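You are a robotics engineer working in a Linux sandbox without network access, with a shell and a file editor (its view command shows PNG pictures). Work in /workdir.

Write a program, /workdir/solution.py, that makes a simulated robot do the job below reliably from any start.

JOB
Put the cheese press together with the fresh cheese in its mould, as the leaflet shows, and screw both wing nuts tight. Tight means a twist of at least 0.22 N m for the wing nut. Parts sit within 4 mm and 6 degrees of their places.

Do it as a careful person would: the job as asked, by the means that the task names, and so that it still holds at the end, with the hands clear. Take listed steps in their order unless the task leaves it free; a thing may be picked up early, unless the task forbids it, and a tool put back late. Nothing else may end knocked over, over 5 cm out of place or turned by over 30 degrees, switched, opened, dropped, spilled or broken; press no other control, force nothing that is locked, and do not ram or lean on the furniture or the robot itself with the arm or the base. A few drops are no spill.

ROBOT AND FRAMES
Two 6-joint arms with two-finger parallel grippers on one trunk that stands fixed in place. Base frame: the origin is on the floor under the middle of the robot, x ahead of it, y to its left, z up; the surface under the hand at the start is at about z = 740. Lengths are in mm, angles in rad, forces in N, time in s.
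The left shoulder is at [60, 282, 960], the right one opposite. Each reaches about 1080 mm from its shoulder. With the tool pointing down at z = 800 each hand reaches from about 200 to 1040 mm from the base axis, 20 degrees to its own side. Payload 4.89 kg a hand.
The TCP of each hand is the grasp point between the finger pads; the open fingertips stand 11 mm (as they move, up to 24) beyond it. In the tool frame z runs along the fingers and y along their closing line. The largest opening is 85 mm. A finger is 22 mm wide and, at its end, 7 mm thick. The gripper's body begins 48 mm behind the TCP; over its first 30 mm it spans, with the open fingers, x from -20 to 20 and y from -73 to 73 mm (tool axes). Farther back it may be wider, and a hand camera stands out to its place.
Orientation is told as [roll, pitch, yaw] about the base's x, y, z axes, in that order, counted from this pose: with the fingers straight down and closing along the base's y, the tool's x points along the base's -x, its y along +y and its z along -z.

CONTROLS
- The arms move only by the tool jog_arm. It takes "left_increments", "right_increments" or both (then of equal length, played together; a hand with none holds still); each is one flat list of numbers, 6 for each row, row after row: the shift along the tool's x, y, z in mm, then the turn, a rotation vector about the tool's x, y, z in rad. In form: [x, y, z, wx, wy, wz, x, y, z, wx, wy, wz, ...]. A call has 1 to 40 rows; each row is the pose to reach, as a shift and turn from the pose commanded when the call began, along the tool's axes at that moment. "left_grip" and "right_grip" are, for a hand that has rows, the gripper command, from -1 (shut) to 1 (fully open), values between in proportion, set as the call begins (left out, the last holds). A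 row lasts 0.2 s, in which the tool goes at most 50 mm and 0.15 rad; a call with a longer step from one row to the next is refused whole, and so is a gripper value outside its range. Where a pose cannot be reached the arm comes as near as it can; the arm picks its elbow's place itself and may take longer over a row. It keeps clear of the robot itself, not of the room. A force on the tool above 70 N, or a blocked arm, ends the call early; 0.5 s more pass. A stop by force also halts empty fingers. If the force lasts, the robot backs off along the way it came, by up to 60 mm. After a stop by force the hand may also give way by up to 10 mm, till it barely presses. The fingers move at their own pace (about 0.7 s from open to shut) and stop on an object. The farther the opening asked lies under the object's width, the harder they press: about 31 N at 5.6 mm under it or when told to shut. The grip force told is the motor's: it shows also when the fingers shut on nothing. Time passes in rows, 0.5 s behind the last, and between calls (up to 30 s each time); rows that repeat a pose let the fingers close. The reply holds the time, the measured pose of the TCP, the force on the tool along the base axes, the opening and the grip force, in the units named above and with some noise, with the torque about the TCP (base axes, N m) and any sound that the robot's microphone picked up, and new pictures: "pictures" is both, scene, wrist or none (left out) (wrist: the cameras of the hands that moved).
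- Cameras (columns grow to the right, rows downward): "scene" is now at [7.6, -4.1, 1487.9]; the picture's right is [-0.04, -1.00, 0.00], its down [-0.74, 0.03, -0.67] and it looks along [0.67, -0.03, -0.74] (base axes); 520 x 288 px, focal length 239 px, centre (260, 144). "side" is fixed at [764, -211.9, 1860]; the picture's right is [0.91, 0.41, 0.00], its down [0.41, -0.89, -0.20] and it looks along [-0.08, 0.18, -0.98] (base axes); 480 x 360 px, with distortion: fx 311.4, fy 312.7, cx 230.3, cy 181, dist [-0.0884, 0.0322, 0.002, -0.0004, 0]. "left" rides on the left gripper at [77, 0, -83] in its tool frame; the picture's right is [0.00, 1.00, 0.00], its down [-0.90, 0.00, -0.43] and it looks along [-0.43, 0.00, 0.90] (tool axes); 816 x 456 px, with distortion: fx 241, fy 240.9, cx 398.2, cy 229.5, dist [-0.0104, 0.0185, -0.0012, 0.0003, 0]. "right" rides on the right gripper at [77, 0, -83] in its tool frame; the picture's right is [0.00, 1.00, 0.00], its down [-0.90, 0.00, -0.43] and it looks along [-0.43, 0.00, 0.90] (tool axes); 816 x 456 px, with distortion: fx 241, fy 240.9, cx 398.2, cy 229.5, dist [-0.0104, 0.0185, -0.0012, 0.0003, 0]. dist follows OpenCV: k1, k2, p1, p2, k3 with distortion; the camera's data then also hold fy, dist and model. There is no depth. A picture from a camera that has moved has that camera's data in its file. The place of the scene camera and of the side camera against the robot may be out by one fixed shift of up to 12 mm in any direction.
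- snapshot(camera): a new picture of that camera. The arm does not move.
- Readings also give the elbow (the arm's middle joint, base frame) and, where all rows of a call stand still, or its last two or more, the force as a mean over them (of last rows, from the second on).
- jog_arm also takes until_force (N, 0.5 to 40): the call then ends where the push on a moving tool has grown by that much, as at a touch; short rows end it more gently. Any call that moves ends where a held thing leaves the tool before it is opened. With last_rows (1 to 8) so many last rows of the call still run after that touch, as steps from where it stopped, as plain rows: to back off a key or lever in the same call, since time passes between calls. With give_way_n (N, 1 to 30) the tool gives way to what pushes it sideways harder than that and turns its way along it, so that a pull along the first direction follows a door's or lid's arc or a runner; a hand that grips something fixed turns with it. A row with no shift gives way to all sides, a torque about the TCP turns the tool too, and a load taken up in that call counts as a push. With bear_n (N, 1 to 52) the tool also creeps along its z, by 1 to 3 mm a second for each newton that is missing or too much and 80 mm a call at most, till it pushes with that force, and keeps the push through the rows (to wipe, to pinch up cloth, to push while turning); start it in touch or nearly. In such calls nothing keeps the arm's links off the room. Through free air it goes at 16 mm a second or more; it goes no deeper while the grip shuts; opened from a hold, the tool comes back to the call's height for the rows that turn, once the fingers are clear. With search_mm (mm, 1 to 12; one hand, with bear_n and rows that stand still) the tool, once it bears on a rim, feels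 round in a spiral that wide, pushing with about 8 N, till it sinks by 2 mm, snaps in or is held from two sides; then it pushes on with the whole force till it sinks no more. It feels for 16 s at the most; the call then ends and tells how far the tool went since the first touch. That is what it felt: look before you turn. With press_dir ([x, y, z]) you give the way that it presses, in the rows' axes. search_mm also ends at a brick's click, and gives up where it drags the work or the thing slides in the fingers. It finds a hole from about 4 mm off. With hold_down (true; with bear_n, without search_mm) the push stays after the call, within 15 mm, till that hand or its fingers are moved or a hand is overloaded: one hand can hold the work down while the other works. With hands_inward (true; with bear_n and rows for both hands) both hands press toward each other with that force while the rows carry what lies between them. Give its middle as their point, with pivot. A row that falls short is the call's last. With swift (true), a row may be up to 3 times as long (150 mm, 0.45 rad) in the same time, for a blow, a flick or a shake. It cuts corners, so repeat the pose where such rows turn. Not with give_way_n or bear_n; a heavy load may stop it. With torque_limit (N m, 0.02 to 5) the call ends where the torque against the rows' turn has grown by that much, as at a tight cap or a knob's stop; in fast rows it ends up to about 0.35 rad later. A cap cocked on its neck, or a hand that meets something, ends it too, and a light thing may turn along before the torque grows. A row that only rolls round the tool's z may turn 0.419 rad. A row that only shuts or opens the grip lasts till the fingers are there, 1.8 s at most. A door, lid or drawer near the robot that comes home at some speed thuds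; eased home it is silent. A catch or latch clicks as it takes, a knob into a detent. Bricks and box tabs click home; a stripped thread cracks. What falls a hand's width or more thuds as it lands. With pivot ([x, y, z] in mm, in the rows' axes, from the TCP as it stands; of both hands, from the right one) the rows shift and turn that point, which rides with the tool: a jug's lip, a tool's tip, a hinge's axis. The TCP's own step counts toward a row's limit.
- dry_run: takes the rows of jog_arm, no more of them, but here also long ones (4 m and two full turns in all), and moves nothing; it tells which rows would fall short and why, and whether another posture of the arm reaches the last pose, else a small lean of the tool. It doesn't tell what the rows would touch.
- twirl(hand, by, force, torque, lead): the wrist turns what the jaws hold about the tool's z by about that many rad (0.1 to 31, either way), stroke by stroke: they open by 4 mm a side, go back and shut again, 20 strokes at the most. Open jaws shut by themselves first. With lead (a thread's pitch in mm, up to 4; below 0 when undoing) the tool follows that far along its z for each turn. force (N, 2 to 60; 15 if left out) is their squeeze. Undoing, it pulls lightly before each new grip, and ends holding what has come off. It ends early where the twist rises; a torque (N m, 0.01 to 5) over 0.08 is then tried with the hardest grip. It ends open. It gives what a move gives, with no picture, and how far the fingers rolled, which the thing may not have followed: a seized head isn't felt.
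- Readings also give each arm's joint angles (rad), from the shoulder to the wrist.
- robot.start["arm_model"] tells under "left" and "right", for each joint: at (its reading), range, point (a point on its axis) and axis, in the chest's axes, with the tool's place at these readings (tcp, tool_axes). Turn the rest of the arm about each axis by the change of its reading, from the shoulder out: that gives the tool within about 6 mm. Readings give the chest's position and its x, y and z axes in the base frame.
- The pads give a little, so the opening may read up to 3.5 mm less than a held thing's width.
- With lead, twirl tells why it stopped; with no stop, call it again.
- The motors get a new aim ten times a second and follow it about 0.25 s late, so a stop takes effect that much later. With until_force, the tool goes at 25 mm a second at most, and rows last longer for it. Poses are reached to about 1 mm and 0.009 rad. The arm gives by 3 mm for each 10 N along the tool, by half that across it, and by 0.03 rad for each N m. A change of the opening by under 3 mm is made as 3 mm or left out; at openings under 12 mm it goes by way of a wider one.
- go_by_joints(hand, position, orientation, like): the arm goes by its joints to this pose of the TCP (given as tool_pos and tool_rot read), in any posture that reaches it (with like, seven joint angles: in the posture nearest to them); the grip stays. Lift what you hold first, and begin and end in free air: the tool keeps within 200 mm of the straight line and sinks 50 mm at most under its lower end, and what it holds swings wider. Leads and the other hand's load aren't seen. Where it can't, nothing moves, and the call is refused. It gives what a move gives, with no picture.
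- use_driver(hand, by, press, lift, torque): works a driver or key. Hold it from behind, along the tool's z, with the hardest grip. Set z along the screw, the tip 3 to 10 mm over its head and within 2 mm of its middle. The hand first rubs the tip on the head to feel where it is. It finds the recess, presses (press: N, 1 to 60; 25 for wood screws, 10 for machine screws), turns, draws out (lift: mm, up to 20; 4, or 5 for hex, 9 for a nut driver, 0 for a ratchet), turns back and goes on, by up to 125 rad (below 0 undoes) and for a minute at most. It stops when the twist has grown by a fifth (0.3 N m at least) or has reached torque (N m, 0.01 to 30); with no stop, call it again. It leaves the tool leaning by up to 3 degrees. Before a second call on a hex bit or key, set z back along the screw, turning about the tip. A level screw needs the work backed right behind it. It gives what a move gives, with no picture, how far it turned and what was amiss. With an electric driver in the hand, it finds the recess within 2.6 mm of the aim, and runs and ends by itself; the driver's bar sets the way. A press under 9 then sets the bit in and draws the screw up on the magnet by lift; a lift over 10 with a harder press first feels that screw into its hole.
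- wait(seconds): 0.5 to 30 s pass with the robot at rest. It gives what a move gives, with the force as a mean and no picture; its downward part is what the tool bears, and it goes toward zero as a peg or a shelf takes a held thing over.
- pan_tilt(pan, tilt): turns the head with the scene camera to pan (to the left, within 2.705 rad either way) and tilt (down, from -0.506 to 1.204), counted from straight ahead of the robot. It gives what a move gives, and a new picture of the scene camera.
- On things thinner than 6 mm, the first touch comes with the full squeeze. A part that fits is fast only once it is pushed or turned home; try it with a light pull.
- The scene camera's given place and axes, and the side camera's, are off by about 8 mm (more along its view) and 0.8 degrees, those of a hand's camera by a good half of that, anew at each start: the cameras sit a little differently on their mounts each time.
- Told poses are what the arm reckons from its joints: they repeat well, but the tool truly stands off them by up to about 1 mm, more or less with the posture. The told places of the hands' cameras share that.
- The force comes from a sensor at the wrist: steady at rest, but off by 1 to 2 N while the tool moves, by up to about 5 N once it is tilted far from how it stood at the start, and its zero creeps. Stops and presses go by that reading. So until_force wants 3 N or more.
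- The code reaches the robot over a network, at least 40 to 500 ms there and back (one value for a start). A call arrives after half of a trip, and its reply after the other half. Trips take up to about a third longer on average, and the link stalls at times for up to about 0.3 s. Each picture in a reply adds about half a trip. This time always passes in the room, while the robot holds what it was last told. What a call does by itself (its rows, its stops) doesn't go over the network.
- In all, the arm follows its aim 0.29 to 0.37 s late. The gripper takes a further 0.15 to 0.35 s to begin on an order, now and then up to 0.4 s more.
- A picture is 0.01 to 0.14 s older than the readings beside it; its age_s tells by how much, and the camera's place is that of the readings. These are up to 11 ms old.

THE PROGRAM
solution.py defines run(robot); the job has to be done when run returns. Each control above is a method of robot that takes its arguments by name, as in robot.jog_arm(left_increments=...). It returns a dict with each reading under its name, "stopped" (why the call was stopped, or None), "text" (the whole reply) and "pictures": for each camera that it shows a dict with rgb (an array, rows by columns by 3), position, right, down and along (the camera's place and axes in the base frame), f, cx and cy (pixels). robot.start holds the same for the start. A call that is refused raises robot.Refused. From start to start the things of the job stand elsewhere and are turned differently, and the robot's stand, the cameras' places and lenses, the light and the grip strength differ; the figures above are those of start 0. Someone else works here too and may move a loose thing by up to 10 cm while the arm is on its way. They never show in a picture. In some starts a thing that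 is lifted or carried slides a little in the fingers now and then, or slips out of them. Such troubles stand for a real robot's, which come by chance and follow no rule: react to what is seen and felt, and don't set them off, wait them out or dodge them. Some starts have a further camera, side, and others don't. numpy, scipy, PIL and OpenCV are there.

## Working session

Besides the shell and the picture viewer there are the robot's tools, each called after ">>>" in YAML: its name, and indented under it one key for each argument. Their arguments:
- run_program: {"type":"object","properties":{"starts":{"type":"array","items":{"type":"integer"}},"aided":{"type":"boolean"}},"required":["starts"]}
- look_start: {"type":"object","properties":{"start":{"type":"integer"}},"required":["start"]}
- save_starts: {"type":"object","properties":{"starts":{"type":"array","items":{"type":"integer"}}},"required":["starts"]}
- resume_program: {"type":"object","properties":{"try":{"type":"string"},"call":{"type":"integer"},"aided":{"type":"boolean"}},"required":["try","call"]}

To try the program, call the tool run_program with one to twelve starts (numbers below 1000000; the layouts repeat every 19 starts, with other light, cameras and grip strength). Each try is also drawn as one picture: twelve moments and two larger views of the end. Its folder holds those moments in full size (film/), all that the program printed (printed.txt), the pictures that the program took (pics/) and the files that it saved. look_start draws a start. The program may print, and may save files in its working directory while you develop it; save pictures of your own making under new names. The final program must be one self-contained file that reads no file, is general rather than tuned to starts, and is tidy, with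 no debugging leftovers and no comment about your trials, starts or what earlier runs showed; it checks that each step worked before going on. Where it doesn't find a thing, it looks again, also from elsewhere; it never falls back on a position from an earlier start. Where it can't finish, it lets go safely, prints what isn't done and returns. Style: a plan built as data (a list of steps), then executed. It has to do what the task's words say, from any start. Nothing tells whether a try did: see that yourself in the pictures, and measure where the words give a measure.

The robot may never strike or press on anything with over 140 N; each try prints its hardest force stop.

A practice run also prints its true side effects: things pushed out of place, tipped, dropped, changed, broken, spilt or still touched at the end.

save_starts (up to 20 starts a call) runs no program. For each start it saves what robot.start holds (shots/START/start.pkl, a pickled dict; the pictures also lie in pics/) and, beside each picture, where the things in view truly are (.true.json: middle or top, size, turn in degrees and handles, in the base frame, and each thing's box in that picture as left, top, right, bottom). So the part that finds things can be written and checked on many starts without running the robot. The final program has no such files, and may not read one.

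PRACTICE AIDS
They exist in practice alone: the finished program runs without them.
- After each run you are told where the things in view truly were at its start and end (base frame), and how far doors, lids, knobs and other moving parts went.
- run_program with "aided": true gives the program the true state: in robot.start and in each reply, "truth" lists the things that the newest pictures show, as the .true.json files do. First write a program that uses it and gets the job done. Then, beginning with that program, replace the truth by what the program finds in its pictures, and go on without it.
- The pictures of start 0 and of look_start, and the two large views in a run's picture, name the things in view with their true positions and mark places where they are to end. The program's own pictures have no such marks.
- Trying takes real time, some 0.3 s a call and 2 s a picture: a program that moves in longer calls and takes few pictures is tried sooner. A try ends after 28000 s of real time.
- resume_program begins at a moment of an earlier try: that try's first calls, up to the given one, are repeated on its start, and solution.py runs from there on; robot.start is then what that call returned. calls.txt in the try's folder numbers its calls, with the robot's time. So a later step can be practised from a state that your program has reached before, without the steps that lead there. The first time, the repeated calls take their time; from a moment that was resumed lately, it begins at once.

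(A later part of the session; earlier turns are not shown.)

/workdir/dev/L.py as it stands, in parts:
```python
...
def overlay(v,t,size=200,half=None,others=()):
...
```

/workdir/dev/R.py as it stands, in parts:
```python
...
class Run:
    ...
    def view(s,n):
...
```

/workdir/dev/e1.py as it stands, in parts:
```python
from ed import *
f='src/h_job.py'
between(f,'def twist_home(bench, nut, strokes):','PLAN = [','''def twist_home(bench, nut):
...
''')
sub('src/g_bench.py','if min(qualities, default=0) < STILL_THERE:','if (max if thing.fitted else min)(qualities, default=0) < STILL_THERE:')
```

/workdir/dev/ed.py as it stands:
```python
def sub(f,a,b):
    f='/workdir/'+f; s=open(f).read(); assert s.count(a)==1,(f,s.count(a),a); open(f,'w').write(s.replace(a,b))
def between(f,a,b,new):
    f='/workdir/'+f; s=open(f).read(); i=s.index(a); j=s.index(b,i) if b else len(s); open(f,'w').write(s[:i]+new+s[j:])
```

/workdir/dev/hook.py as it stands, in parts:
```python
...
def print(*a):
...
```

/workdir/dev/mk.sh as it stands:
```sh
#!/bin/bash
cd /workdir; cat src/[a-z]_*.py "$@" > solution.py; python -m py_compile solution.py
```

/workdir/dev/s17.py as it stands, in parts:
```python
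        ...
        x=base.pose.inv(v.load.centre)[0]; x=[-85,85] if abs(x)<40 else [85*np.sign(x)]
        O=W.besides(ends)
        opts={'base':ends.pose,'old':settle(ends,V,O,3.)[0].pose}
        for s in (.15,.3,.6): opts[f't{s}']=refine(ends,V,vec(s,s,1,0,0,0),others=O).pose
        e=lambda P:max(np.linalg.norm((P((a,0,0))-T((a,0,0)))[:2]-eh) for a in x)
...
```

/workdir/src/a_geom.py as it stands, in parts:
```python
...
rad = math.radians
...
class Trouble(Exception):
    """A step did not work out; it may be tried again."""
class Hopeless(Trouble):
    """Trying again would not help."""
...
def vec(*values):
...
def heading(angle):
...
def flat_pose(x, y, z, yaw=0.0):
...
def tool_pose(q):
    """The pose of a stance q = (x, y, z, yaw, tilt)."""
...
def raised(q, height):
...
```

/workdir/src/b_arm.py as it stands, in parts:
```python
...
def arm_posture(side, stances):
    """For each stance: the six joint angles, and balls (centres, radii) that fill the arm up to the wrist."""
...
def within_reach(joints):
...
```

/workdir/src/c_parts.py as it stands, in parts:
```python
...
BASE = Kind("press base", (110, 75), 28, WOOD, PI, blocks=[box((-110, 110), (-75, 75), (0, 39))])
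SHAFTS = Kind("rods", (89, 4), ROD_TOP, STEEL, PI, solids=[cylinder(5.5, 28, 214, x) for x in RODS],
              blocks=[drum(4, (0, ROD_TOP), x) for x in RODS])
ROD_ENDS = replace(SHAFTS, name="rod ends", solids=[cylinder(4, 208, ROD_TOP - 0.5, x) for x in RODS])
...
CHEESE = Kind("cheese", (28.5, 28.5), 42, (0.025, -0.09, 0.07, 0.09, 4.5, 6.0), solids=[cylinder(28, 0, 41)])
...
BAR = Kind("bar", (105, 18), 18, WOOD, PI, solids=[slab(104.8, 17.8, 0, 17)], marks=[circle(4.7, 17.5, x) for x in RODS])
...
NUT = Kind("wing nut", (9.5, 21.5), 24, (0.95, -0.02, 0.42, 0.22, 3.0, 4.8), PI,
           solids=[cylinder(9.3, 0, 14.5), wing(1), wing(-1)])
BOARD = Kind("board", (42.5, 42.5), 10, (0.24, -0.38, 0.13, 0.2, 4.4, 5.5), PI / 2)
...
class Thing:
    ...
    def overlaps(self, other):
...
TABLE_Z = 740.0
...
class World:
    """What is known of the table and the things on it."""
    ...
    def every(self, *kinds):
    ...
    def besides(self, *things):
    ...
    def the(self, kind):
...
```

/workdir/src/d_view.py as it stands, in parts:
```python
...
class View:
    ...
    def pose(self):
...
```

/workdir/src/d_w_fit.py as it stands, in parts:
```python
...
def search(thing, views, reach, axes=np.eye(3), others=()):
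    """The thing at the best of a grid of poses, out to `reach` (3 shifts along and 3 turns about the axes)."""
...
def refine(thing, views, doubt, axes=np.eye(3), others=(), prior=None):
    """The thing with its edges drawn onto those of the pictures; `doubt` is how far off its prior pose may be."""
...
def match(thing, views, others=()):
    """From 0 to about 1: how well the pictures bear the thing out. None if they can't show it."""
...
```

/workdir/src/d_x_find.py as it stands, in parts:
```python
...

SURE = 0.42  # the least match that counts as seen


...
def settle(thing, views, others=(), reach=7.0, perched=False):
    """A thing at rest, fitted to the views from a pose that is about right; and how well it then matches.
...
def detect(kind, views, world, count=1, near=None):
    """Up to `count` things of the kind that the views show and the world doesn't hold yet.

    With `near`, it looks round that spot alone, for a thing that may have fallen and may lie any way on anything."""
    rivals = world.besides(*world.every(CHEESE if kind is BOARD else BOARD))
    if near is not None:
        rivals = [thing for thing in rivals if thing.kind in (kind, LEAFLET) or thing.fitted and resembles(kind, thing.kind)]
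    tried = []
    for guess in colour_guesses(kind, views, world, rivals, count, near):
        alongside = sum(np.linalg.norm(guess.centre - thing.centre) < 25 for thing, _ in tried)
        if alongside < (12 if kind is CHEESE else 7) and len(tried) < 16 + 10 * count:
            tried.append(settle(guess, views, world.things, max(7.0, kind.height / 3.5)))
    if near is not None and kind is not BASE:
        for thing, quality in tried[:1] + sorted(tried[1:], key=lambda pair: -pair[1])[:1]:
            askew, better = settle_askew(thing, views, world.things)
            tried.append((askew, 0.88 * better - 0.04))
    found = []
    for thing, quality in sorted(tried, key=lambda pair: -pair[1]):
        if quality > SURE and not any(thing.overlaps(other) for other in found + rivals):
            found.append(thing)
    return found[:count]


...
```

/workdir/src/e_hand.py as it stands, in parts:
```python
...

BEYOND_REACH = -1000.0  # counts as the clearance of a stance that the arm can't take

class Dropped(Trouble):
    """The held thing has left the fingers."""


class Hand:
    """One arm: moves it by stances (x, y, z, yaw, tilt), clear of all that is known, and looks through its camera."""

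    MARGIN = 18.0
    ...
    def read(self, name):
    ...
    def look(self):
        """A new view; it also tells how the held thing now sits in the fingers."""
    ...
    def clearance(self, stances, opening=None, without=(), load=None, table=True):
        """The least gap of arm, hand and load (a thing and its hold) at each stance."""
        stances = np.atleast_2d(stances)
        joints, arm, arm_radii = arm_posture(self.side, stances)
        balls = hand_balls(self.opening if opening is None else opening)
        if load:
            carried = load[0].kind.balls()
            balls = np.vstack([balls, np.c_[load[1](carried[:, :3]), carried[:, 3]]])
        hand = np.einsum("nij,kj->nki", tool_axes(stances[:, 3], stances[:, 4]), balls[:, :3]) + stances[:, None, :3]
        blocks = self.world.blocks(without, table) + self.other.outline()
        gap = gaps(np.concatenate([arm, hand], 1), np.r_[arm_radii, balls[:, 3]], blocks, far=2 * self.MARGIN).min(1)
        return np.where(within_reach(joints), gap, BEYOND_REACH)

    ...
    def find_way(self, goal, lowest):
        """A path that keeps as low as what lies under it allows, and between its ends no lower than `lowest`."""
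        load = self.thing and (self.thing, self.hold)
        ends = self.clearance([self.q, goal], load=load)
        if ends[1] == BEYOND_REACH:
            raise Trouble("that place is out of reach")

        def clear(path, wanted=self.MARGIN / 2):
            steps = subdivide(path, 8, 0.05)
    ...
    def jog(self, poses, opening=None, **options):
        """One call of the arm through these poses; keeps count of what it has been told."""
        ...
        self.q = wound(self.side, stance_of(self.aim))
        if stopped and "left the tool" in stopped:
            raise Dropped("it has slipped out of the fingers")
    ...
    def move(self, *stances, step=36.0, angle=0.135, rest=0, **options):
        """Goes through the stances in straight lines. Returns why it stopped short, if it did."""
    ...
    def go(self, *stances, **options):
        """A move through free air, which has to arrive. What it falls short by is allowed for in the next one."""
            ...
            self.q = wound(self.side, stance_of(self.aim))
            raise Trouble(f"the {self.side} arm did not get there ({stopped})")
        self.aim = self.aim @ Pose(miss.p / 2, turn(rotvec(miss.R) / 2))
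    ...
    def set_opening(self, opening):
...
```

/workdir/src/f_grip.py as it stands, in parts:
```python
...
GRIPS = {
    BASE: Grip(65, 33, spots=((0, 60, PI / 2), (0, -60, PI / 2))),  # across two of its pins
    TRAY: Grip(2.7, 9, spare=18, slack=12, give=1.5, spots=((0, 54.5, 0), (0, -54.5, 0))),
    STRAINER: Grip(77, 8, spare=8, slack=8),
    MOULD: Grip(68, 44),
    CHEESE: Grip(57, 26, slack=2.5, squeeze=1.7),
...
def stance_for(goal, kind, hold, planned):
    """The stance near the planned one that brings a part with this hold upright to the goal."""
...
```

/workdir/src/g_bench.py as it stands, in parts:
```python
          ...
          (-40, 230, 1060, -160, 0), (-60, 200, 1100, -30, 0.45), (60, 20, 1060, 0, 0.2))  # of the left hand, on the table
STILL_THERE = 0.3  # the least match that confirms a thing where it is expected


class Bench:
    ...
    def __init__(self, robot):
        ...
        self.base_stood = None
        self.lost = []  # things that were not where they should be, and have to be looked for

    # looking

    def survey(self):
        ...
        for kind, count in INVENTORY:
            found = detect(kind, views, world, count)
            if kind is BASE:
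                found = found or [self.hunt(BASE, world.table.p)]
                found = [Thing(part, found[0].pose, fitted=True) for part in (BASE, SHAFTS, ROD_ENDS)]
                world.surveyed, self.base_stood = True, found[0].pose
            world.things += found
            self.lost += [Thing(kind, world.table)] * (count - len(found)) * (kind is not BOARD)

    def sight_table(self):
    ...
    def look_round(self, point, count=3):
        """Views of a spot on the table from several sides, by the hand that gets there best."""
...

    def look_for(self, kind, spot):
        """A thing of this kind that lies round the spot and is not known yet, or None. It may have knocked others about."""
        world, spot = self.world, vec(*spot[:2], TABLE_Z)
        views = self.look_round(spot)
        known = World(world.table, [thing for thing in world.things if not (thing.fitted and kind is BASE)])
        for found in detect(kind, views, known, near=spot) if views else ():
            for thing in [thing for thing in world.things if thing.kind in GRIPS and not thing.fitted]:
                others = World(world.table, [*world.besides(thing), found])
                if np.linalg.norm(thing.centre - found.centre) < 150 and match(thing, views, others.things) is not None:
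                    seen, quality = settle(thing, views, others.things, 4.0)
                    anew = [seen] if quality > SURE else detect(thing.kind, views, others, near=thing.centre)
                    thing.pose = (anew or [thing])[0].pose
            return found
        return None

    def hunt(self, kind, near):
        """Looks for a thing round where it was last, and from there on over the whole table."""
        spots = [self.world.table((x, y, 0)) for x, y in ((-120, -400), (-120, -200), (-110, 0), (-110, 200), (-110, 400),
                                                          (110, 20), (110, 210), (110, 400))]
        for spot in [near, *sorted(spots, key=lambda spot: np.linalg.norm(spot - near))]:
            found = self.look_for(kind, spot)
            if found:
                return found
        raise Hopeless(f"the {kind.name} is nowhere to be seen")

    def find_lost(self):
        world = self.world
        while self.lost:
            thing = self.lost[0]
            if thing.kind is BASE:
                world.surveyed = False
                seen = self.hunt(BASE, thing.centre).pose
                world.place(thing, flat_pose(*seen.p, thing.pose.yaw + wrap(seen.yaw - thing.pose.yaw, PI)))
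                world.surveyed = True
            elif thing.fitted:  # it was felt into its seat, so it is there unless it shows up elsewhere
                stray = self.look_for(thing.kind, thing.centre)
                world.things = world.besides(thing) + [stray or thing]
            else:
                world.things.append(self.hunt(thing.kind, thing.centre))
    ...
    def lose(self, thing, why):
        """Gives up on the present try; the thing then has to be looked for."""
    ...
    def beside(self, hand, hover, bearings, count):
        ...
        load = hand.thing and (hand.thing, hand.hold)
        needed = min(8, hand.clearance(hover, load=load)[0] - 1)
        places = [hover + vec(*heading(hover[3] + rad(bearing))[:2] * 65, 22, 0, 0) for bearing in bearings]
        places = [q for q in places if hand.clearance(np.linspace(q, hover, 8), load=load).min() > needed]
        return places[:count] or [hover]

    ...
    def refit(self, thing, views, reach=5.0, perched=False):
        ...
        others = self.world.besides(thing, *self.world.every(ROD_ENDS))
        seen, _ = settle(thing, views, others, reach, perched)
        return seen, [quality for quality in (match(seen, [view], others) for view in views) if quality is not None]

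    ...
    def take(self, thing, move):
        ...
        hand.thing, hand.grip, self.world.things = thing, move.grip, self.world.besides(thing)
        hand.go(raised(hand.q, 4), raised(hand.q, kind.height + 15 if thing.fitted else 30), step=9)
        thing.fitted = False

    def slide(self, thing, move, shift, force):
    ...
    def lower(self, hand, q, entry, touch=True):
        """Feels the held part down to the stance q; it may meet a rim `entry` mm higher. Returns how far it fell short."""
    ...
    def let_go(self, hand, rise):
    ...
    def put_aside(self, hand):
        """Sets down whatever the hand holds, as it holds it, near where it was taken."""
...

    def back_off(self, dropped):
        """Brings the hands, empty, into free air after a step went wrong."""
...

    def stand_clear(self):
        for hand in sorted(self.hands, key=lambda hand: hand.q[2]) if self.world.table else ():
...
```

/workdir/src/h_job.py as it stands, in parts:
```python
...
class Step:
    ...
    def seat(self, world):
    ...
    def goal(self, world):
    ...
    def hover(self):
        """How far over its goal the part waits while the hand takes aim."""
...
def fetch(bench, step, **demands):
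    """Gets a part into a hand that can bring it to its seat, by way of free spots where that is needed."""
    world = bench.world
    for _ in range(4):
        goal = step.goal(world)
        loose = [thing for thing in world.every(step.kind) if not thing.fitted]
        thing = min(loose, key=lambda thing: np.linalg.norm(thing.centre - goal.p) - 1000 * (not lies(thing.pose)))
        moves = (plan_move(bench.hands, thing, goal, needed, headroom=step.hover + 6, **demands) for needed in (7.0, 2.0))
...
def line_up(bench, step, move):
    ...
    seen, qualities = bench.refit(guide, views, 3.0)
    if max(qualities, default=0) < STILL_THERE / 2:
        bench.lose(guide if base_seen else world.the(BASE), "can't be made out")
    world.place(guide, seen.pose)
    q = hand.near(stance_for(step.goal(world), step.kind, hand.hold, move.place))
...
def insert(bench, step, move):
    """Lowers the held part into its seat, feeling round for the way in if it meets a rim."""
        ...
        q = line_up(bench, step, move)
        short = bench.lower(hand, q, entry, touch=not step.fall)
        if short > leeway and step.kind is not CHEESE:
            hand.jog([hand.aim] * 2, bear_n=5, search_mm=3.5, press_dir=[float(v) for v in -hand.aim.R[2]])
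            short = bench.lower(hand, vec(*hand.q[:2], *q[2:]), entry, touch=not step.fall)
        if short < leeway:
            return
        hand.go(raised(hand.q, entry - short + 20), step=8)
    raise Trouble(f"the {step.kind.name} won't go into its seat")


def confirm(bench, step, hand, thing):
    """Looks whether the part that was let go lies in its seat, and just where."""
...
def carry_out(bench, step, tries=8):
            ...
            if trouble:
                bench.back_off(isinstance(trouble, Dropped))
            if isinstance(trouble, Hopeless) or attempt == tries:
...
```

```bash
cd /workdir/dev && sed -i "s/^        O=W.besides(ends)/        O=W.besides(ends); old=settle(ends,V,O,3.)[0].pose; ends.pose=base.pose/; s/opts={'base':ends.pose,'old':settle(ends,V,O,3.)\[0\].pose}/opts={'base':ends.pose,'old':old,'fresh':settle(ends,V,O,3.)[0].pose}/; s/for s in (.15,.3,.6)/for s in (.3,.5,.8,1.5)/; /if e(opts/d" s17.py; export OMP_NUM_THREADS=1; (python s17.py 0 > ../v/o0 2>&1 & python s17.py 1 > ../v/o1 2>&1; wait); cat ../v/o0 ../v/o1
```

```text
base 45 1.24 [0.82 1.7  2.21 3.  ]
old 45 0.96 [0.78 1.15 1.59 2.14]
fresh 45 1.04 [0.76 1.28 1.96 2.27]
t0.3 45 1.13 [0.76 1.47 2.06 2.78]
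t0.5 45 1.0 [0.76 1.18 1.9  2.04]
t0.8 45 0.96 [0.73 1.16 1.74 1.97]
t1.5 45 0.94 [0.71 1.15 1.59 2.03]
base 34 0.94 [0.83 1.18 1.5  1.71]
old 34 1.16 [0.64 1.07 1.43 5.04]
fresh 34 1.23 [0.65 1.15 1.74 5.04]
t0.3 34 0.84 [0.7  1.08 1.39 1.64]
t0.5 34 0.81 [0.58 1.06 1.39 1.76]
t0.8 34 0.82 [0.58 1.06 1.37 1.92]
t1.5 34 0.87 [0.59 1.07 1.37 2.45]
```

```bash
cd /workdir/dev && cp -r ../src ../v/src025 && cat > /tmp/e.py <<'E'
import sys; sys.path.insert(0,'/workdir/dev')
from ed import *
# --- hand
f='src/e_hand.py'
sub(f,'BEYOND_REACH = -1000.0','BEYOND_REACH = -4.0')
sub(f,'''    """The held thing has left the fingers."""
''','''    """The held thing has left the fingers."""


class Bumped(Trouble):
    """The arm has met something where nothing was known to be."""
''')
sub(f,'''        if stopped and "left the tool" in stopped:''','''        if self.thing and stopped and "left the tool" in stopped:''')
sub(f,'''            raise Trouble(f"the {self.side} arm did not get there ({stopped})")''','''            raise (Bumped if stopped else Trouble)(f"the {self.side} arm did not get there ({stopped or 'it fell short'})")''')
sub(f,'''        return np.where(within_reach(joints), gap, BEYOND_REACH)''','''        return np.where(within_reach(joints), gap, np.minimum(gap, BEYOND_REACH))''')
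sub(f,'''        if ends[1] == BEYOND_REACH:''','''        if not within_reach(arm_posture(self.side, goal[None])[0])[0]:''')
# --- find
f='src/d_x_find.py'
sub(f,'''SURE = 0.42  # the least match that counts as seen
''','''SURE = 0.42        # the least match that counts as seen,
STILL_THERE = 0.3  # and the least that confirms a thing where it is expected
''')
sub(f,'''    """Up to `count` things of the kind that the views show and the world doesn't hold yet.
''','''    """Up to `count` things of the kind that the views may show and the world doesn't hold yet, each with its match.
''')
sub(f,'''        if quality > SURE and not any(thing.overlaps(other) for other in found + rivals):
            found.append(thing)
    return found[:count]''','''        if quality > STILL_THERE and not any(thing.overlaps(other) for other in rivals):
            found.append((thing, quality))
            rivals.append(thing)
    return found[:count]''')
# --- bench
f='src/g_bench.py'
sub(f,'''STILL_THERE = 0.3  # the least match that confirms a thing where it is expected
''','''HEAVY = 8.0  # no part weighs this much, but the base does
''')
sub(f,'''            found = detect(kind, views, world, count)
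            if kind is BASE:
                found = found or [self.hunt(BASE, world.table.p)]
                found = [Thing(part, found[0].pose, fitted=True) for part in (BASE, SHAFTS, ROD_ENDS)]
                world.surveyed, self.base_stood = True, found[0].pose
            world.things += found
            self.lost += [Thing(kind, world.table)] * (count - len(found)) * (kind is not BOARD)
''','''            for thing, quality in (detect(kind, views, world, count) + [(Thing(kind, world.table), 0)] * count)[:count]:
                if kind is BASE:
                    self.base_stood = (thing if quality > SURE else self.hunt(BASE, thing.centre)).pose
                    world.things += [Thing(part, self.base_stood, fitted=True) for part in (BASE, SHAFTS, ROD_ENDS)]
                    world.surveyed = True
                elif quality > SURE:
                    world.things.append(thing)
                elif kind is not BOARD:
                    self.lost.append(thing)
''')
between(f,'    def look_for(','    def find_lost(','''    def look_for(self, kind, spot):
        """A thing of this kind that lies round the spot and is not known yet, and its match; or None and 0."""
        world, spot = self.world, vec(*spot[:2], TABLE_Z)
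        views = self.look_round(spot)
        known = World(world.table, [thing for thing in world.things if not (thing.fitted and kind is BASE)])
        for found, quality in detect(kind, views, known, near=spot) if views else ():
            self.check_neighbours(found, views)
            return found, quality
        return None, 0.0

    def check_neighbours(self, found, views):
        """A part that has fallen may have knocked others about."""
        world = self.world
        for thing in [thing for thing in world.things if thing.kind in GRIPS and not thing.fitted]:
            others = World(world.table, [*world.besides(thing), found])
            if np.linalg.norm(thing.centre - found.centre) < 150 and match(thing, views, others.things) is not None:
                fits = [settle(thing, views, others.things, 4.0)]
                if fits[0][1] < SURE:
                    fits = detect(thing.kind, views, others, near=thing.centre)
                thing.pose = next((seen.pose for seen, quality in fits if quality > SURE), thing.pose)

    def hunt(self, kind, near):
        """Looks for a thing round where it was last, and from there on over the whole table."""
        spots = [self.world.table((x, y, 0)) for x, y in SEARCH_SPOTS]
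        finds = []
        for spot in [near, *sorted(spots, key=lambda spot: np.linalg.norm(spot - near))]:
            finds.append(self.look_for(kind, spot))
            if finds[-1][1] > SURE:
                break
        found, _ = max(finds, key=lambda pair: pair[1])
        if not found:
            raise Hopeless(f"the {kind.name} is nowhere to be seen")
        return found

''')
sub(f,'''HEAVY =''','''SEARCH_SPOTS = ((-120, -400), (-120, -200), (-110, 0), (-110, 200), (-110, 400), (110, 20), (110, 210), (110, 400))
HEAVY =''')
sub(f,'''                stray = self.look_for(thing.kind, thing.centre)
                world.things = world.besides(thing) + [stray or thing]
''','''                stray, quality = self.look_for(thing.kind, thing.centre)
                world.things = world.besides(thing) + [stray if quality > SURE else thing]
''')
sub(f,'''        needed = min(8, hand.clearance(hover, load=load)[0] - 1)
        places = [hover + vec(*heading(hover[3] + rad(bearing))[:2] * 65, 22, 0, 0) for bearing in bearings]
        places = [q for q in places if hand.clearance(np.linspace(q, hover, 8), load=load).min() > needed]
''','''        needed = np.minimum(8, hand.clearance(hover, load=load)[0] + np.linspace(13, -1, 8))
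        places = [hover + vec(*heading(hover[3] + rad(bearing))[:2] * 65, 22, 0, 0) for bearing in bearings]
        places = [q for q in places if (hand.clearance(np.linspace(q, hover, 8), load=load) > needed).all()]
''')
sub(f,'''        seen, _ = settle(thing, views, others, reach, perched)
''','''        if thing.kind is ROD_ENDS:  # they can only put right a small shift of what the base tells
            seen = refine(replace(thing, pose=self.world.the(BASE).pose), views, vec(1, 1, 1, 0, 0, 0), others=others)
        else:
            seen, _ = settle(thing, views, others, reach, perched)
''')
sub(f,'''        hand.go(raised(hand.q, 4), raised(hand.q, kind.height + 15 if thing.fitted else 30), step=9)
        thing.fitted = False
''','''        rise, thing.fitted = kind.height + 15 if thing.fitted else 30, False
        self.lift(hand, raised(hand.q, 12), raised(hand.q, rise))

    def lift(self, hand, *stances):
        """Raises the held part in stages. If it is stuck in the press, it is put back and let go, not dragged on."""
        start, kind = hand.q, hand.thing.kind
        for q in stances:
            hand.go(q, step=5 if q is stances[0] else 10, rest=2)
            if hand.read("force")[2] < -HEAVY:
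                hand.move(start, step=3, rest=1)
                self.let_go(hand, 20)
                raise Trouble(f"the {kind.name} is stuck")
''')
between(f,'    def back_off(','    def stand_clear(','''    def back_off(self, trouble):
        """Brings the hands, empty, into free air after a step went wrong."""
        if isinstance(trouble, Bumped):
            self.lost += [base for base in self.world.every(BASE) if base not in self.lost]
        for hand in self.hands if self.world.table else ():
            if hand.thing and isinstance(trouble, Dropped):
                self.lost.append(Thing(hand.thing.kind, hand.measured @ hand.hold))
                hand.thing = None
            if not hand.thing and hand.opening < hand.width - 0.5:
                hand.set_opening(hand.width + 12)
            load = hand.thing and (hand.thing, hand.hold)
            ups = np.array([raised(hand.q, rise) for rise in range(0, 200, 15)])
            room = hand.clearance(ups, load=load).clip(max=15) - 5 * (np.arange(len(ups)) < 2)
            if hand.q[2] < TABLE_Z + 310 and room.argmax() and hand.thing:
                self.lift(hand, ups[1], ups[room.argmax()])
            elif hand.q[2] < TABLE_Z + 310 and room.argmax():
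                hand.go(ups[room.argmax()], step=12)
            if hand.thing:
                self.put_aside(hand)

''')
# --- job
f='src/h_job.py'
sub(f,"bench.back_off(isinstance(trouble, Dropped))","bench.back_off(trouble)")
sub(f,'''    if max(qualities, default=0) < STILL_THERE / 2:
        bench.lose(guide if base_seen else world.the(BASE), "can't be made out")
''','''    if max(qualities, default=0) < STILL_THERE / 2 and not (base_seen and step.guide is ROD_ENDS):
        bench.lose(guide if base_seen else world.the(BASE), "can't be made out")
''')
between(f,'''        short = bench.lower(hand, q, entry, touch=not step.fall)
        if short > leeway''','''    raise Trouble(f"the {step.kind.name} won't go into''','''        short = bench.lower(hand, q, entry, touch=not step.fall)
        if short > leeway and step.kind is not CHEESE:
            hand.jog([hand.aim] * 2, bear_n=5, search_mm=3.5, press_dir=[float(v) for v in -hand.aim.R[2]])
            if step.kind is not BAR or hand.look().load.pose.lean < 0.04:  # with one end on a rod it tilts in the fingers
                short = bench.lower(hand, vec(*hand.q[:2], *q[2:]), entry, touch=not step.fall)
        if short < leeway:
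            return
        part = tool_pose(hand.q) @ hand.hold
        upright = stance_for(flat_pose(*part.p, part.yaw), step.kind, hand.hold, hand.q)
        bench.lift(hand, raised(upright, 12), vec(*upright[:2], q[2] + entry + 20, *upright[3:]))
''')
E
python /tmp/e.py && cd .. && dev/mk.sh && grep -n "BEYOND_REACH" src/*.py
```

```text
src/e_hand.py:5:BEYOND_REACH = -4.0  # counts as the clearance of a stance that the arm can't take
src/e_hand.py:73:        return np.where(within_reach(joints), gap, np.minimum(gap, BEYOND_REACH))
src/f_grip.py:97:            room[fine] = np.minimum(room[fine], np.where((gap == BEYOND_REACH) & (rise > headroom), 20, gap))
```

```bash
cd /workdir && for f in runs/02[2-5]_*/log.txt; do awk -v f=${f:5:11} '/gripped/{g=$0} /left the tool/{print f, substr(g,1,75), "||", substr($0,1,70), substr($0,index($0,"stopped in"),18)}' $f; done | cut -c1-200; echo; grep -h " held " runs/02[45]_*/log.txt | python3 -c "
import sys,re
for l in sys.stdin:
    s=[float(x) for x in re.search(r'shift \[(.*?)\]',l).group(1).split()]
    if max(map(abs,s))>3.5: print(l.strip()[:140])
" | head -40
```

```text
022_start43 [405|228]   gripped bar right w 35.9 f 24.8 at [ 507.6 -100.8  766.7    1.5 || [408|230]    > jog_arm {} pos [571.5 -69.8 847.6] F [-0.1  0.2 -0.5] T stopped in row 6 (
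023_start42 [106|40]   gripped whey tray right w 2.9 f 38.7 at [486.3 276.7 774.6   1.6 || [108|41]    > jog_arm {} pos [485.9 276.6 804.2] F [-0.1  0.  -0.1] T  stopped in row 4 (
023_start42 [159|59]   gripped whey tray right w 2.9 f 39.1 at [481.4 277.3 774.8   1.6 || [164|61]    > jog_arm {} pos [517.9 207.8 924.9] F [ 0.6  0.  -0.2] T  stopped in row 8 (
023_start46 [580|296]   gripped spring right w 18.9 f 40.8 at [ 644.1 -367.6  783.6   - || [584|298]    > jog_arm {} pos [ 674.1 -238.4  829.9] F [0.1 0.4 0.2] T stopped in row 7 (
023_start50 [1452|643]   gripped wing nut right w 43.0 f 32.5 at [808.7 -36.7 983.1  -2 || [1511|670]    > jog_arm {'torque_limit': 0.4} pos [809.5 -36.8 982.1]  stopped in row 13 
023_start50 [1537|687]   gripped wing nut right w 43.0 f 32.7 at [808.2 -36.4 983.1   0 || [1553|699]    > jog_arm {'torque_limit': 0.42000000000000004} pos [808 stopped in row 13 
023_start50 [1579|714]   gripped wing nut right w 43.0 f 29.8 at [808.4 -36.4 983.1   0 || [1594|726]    > jog_arm {'torque_limit': 0.41000000000000003} pos [807 stopped in row 11 
024_start58 [757|365]   gripped collar right w 26.0 f 30.5 at [ 616.2 -462.1  765.4     || [759|366]    > jog_arm {} pos [ 616.3 -461.9  795.7] F [-0.5 -0.5 -0.2 stopped in row 4 (
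024_start58 [969|469]   gripped wing nut right w 43.2 f 30.8 at [ 558.  -475.8  768.3   || [973|471]    > jog_arm {} pos [ 556.8 -298.3  799.1] F [-0.3 -0.3 -0.5 stopped in row 10 
024_start63 [763|343]   gripped bar right w 36.0 f 35.6 at [ 621.6 -395.3  767.     0.8 || [765|344]    > jog_arm {} pos [ 621.6 -395.   797.2] F [-0.5  0.9  0.1 stopped in row 4 (
025_start65 [427|210]   gripped follower left w 18.0 f 26.3 at [522.9 194.5 785.9   0.8 || [431|212]    > jog_arm {} pos [587.5 128.7 831. ] F [-0.2 -0.3  0.4] T stopped in row 7 (
025_start65 [709|346]   gripped spacer right w 25.2 f 27.5 at [ 656.5 -315.7  769.6     || [713|348]    > jog_arm {} pos [ 660.3 -226.   800.1] F [-0.4 -0.3 -0.2 stopped in row 6 (
025_start82 [1088|516]   gripped wing nut right w 14.0 f 25.8 at [ 572.4 -399.   769.   || [1120|532]    > jog_arm {} pos [ 566.2 -400.   775.3] F [ 0.3  0.9 -1. stopped in row 1 (
Traceback (most recent call last):
  File "<string>", line 4, in <module>
    s=[float(x) for x in re.search(r'shift \[(.*?)\]',l).group(1).split()]
                         ^^^^^^^^^^^^^^^^^^^^^^^^^^^^^^^^^^^^^
AttributeError: 'NoneType' object has no attribute 'group'
```

```bash
cd /workdir/dev && cat > /tmp/e.py <<'E'
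import sys; sys.path.insert(0,'/workdir/dev')
from ed import *
f='src/g_bench.py'
between(f,'''        for found, quality in detect(kind, views, known''','    def check_neighbours','''        finds = detect(kind, views, known, near=spot) if views else []
        if self.due and self.due.kind is kind and not any(map(self.due.overlaps, world.every(kind))):
            finds.append(settle(self.due, views, world.things, 4.0))
        found, quality = max(finds, key=lambda pair: pair[1], default=(None, 0.0))
        if quality <= STILL_THERE:
            return None, 0.0
        self.check_neighbours(found, views)
        return found, quality

''')
sub(f,'''        self.lost = []  # things that were not where they should be, and have to be looked for
''','''        self.lost = []   # things that were not where they should be, and have to be looked for
        self.due = None  # the part in work, as it would lie if it had fallen into its seat
''')
sub('src/h_job.py','''    world = bench.world
    for _ in range(4):
        goal = step.goal(world)
''','''    world = bench.world
    bench.due = Thing(step.kind, step.seat(world), fitted=step.kind is not NUT)
    for _ in range(4):
        goal = step.goal(world)
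''')
E
python /tmp/e.py; cat > s18.py <<'E'
from R import *
r=Run('025_start82'); print([n for n in r.looks if 510<n<545]); ims=[]
ns=[n for n in r.looks if 521<n<530]; V=[r.view(n) for n in ns]; v=V[-1]
t=min([t for t in v.things if t.kind is NUT and not t.fitted],key=lambda t:np.linalg.norm(t.centre-(568,-398,750)))
s,q=settle(t,V,[x for x in v.things if x is not t],9.,perched=0.05<t.pose.lean<1.45)
print(t.centre,t.pose.lean,s.centre,s.pose.R,q,[x for x in v.truth if x['name']=='wing nut'])
for v in V: ims+=[overlay(v,t,300,36),overlay(v,s,300,36)]
cv2.imwrite('../v/a.png',np.hstack(ims))
E
OMP_NUM_THREADS=1 python s18.py; ./lg 025_start82 510 532 220
```

```text
[511, 513, 519, 526, 528, 536, 538, 541, 544]
[ 569.44 -405.75  750.69] 1.6113837995447329 [ 566.01 -400.1   750.36] [[ 0.04  0.   -1.  ]
 [ 0.21 -0.98  0.01]
 [-0.98 -0.21 -0.04]] 0.7686415211812502 [{'name': 'wing nut', 'centre': [565.0, -401.0, 749.0], 'size': [43.0, 19.0, 24.0], 'yaw': -89.0, 'tilt': 90, 'foot_top_z': [734.0, 764.0]}, {'name': 'wing nut', 'centre': [700.0, -101.0, 968.0], 'size': [43.0, 19.0, 24.0], 'yaw': 31.0, 'tilt': 0, 'foot_top_z': [956.0, 980.0]}]
[1082|513]   refit wing nut shift [-2.7  4.9  0.3] q [0.7, 0.77] err [-0.1  0.2  1.7] tilt 92.6/90 dyaw -10.8
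[1088|516]   gripped wing nut right w 14.0 f 25.8 at [ 572.4 -399.   769.    -0.     0.4] place [ 569.4 -399.6  767.5    1.6    0.3] merit -15
[1094|519]   held wing nut shift [0.1 0.1 0. ] turn [ 0.  0. -0.] q 0.02 err [ 6.1 -5.3  2.6] tilt 92.3/90 dyaw -9.4 w 14.0
[1098|521]   lower short 3.5 F [ 0.2 -0.1 -1.7] off [ 0.2 -0.   3.5] stop
[1112|528]   refit wing nut shift [-3.4  5.6 -0.3] q [0.67, 0.7] err [1.  0.9 1.4] tilt 92.4/90 dyaw -12.4
[1119|531]    > jog_arm {'right_grip': -0.22352941176470587} pos [ 568.  -398.   773.6] F [-0.2  5.9 15. ] T [-0.08, 0.01, -0.06] w 30.8  
[1119|531]   trouble: the wing nut was not between the fingers (31 mm)
[1120|532]    > jog_arm {} pos [ 566.2 -400.   775.3] F [ 0.3  0.9 -1.3] T [-0.07, 0.11, 0.01] w 33.2 stopped in row 1 (right hand): the held thing left the tool; the commanded pose is now the measured one 
[1120|532]   trouble: it has slipped out of the fingers
```

View /workdir/v/a.png

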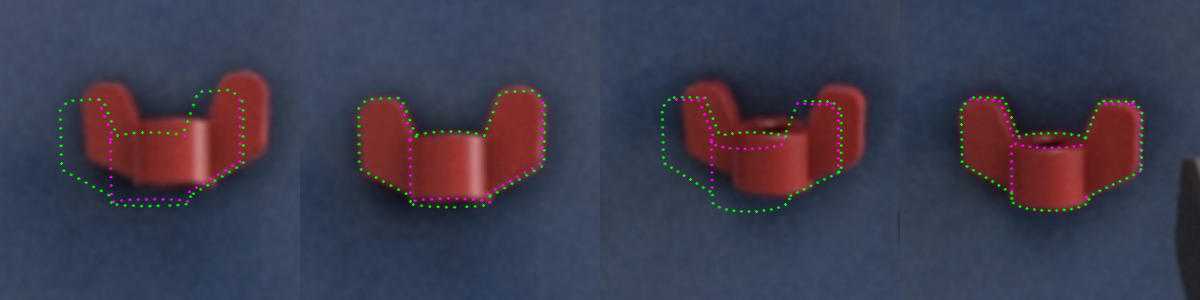

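```bash
cd /workdir && dev/mk.sh dev/hook.py dev/x3.py
```

```text
(no output)
```

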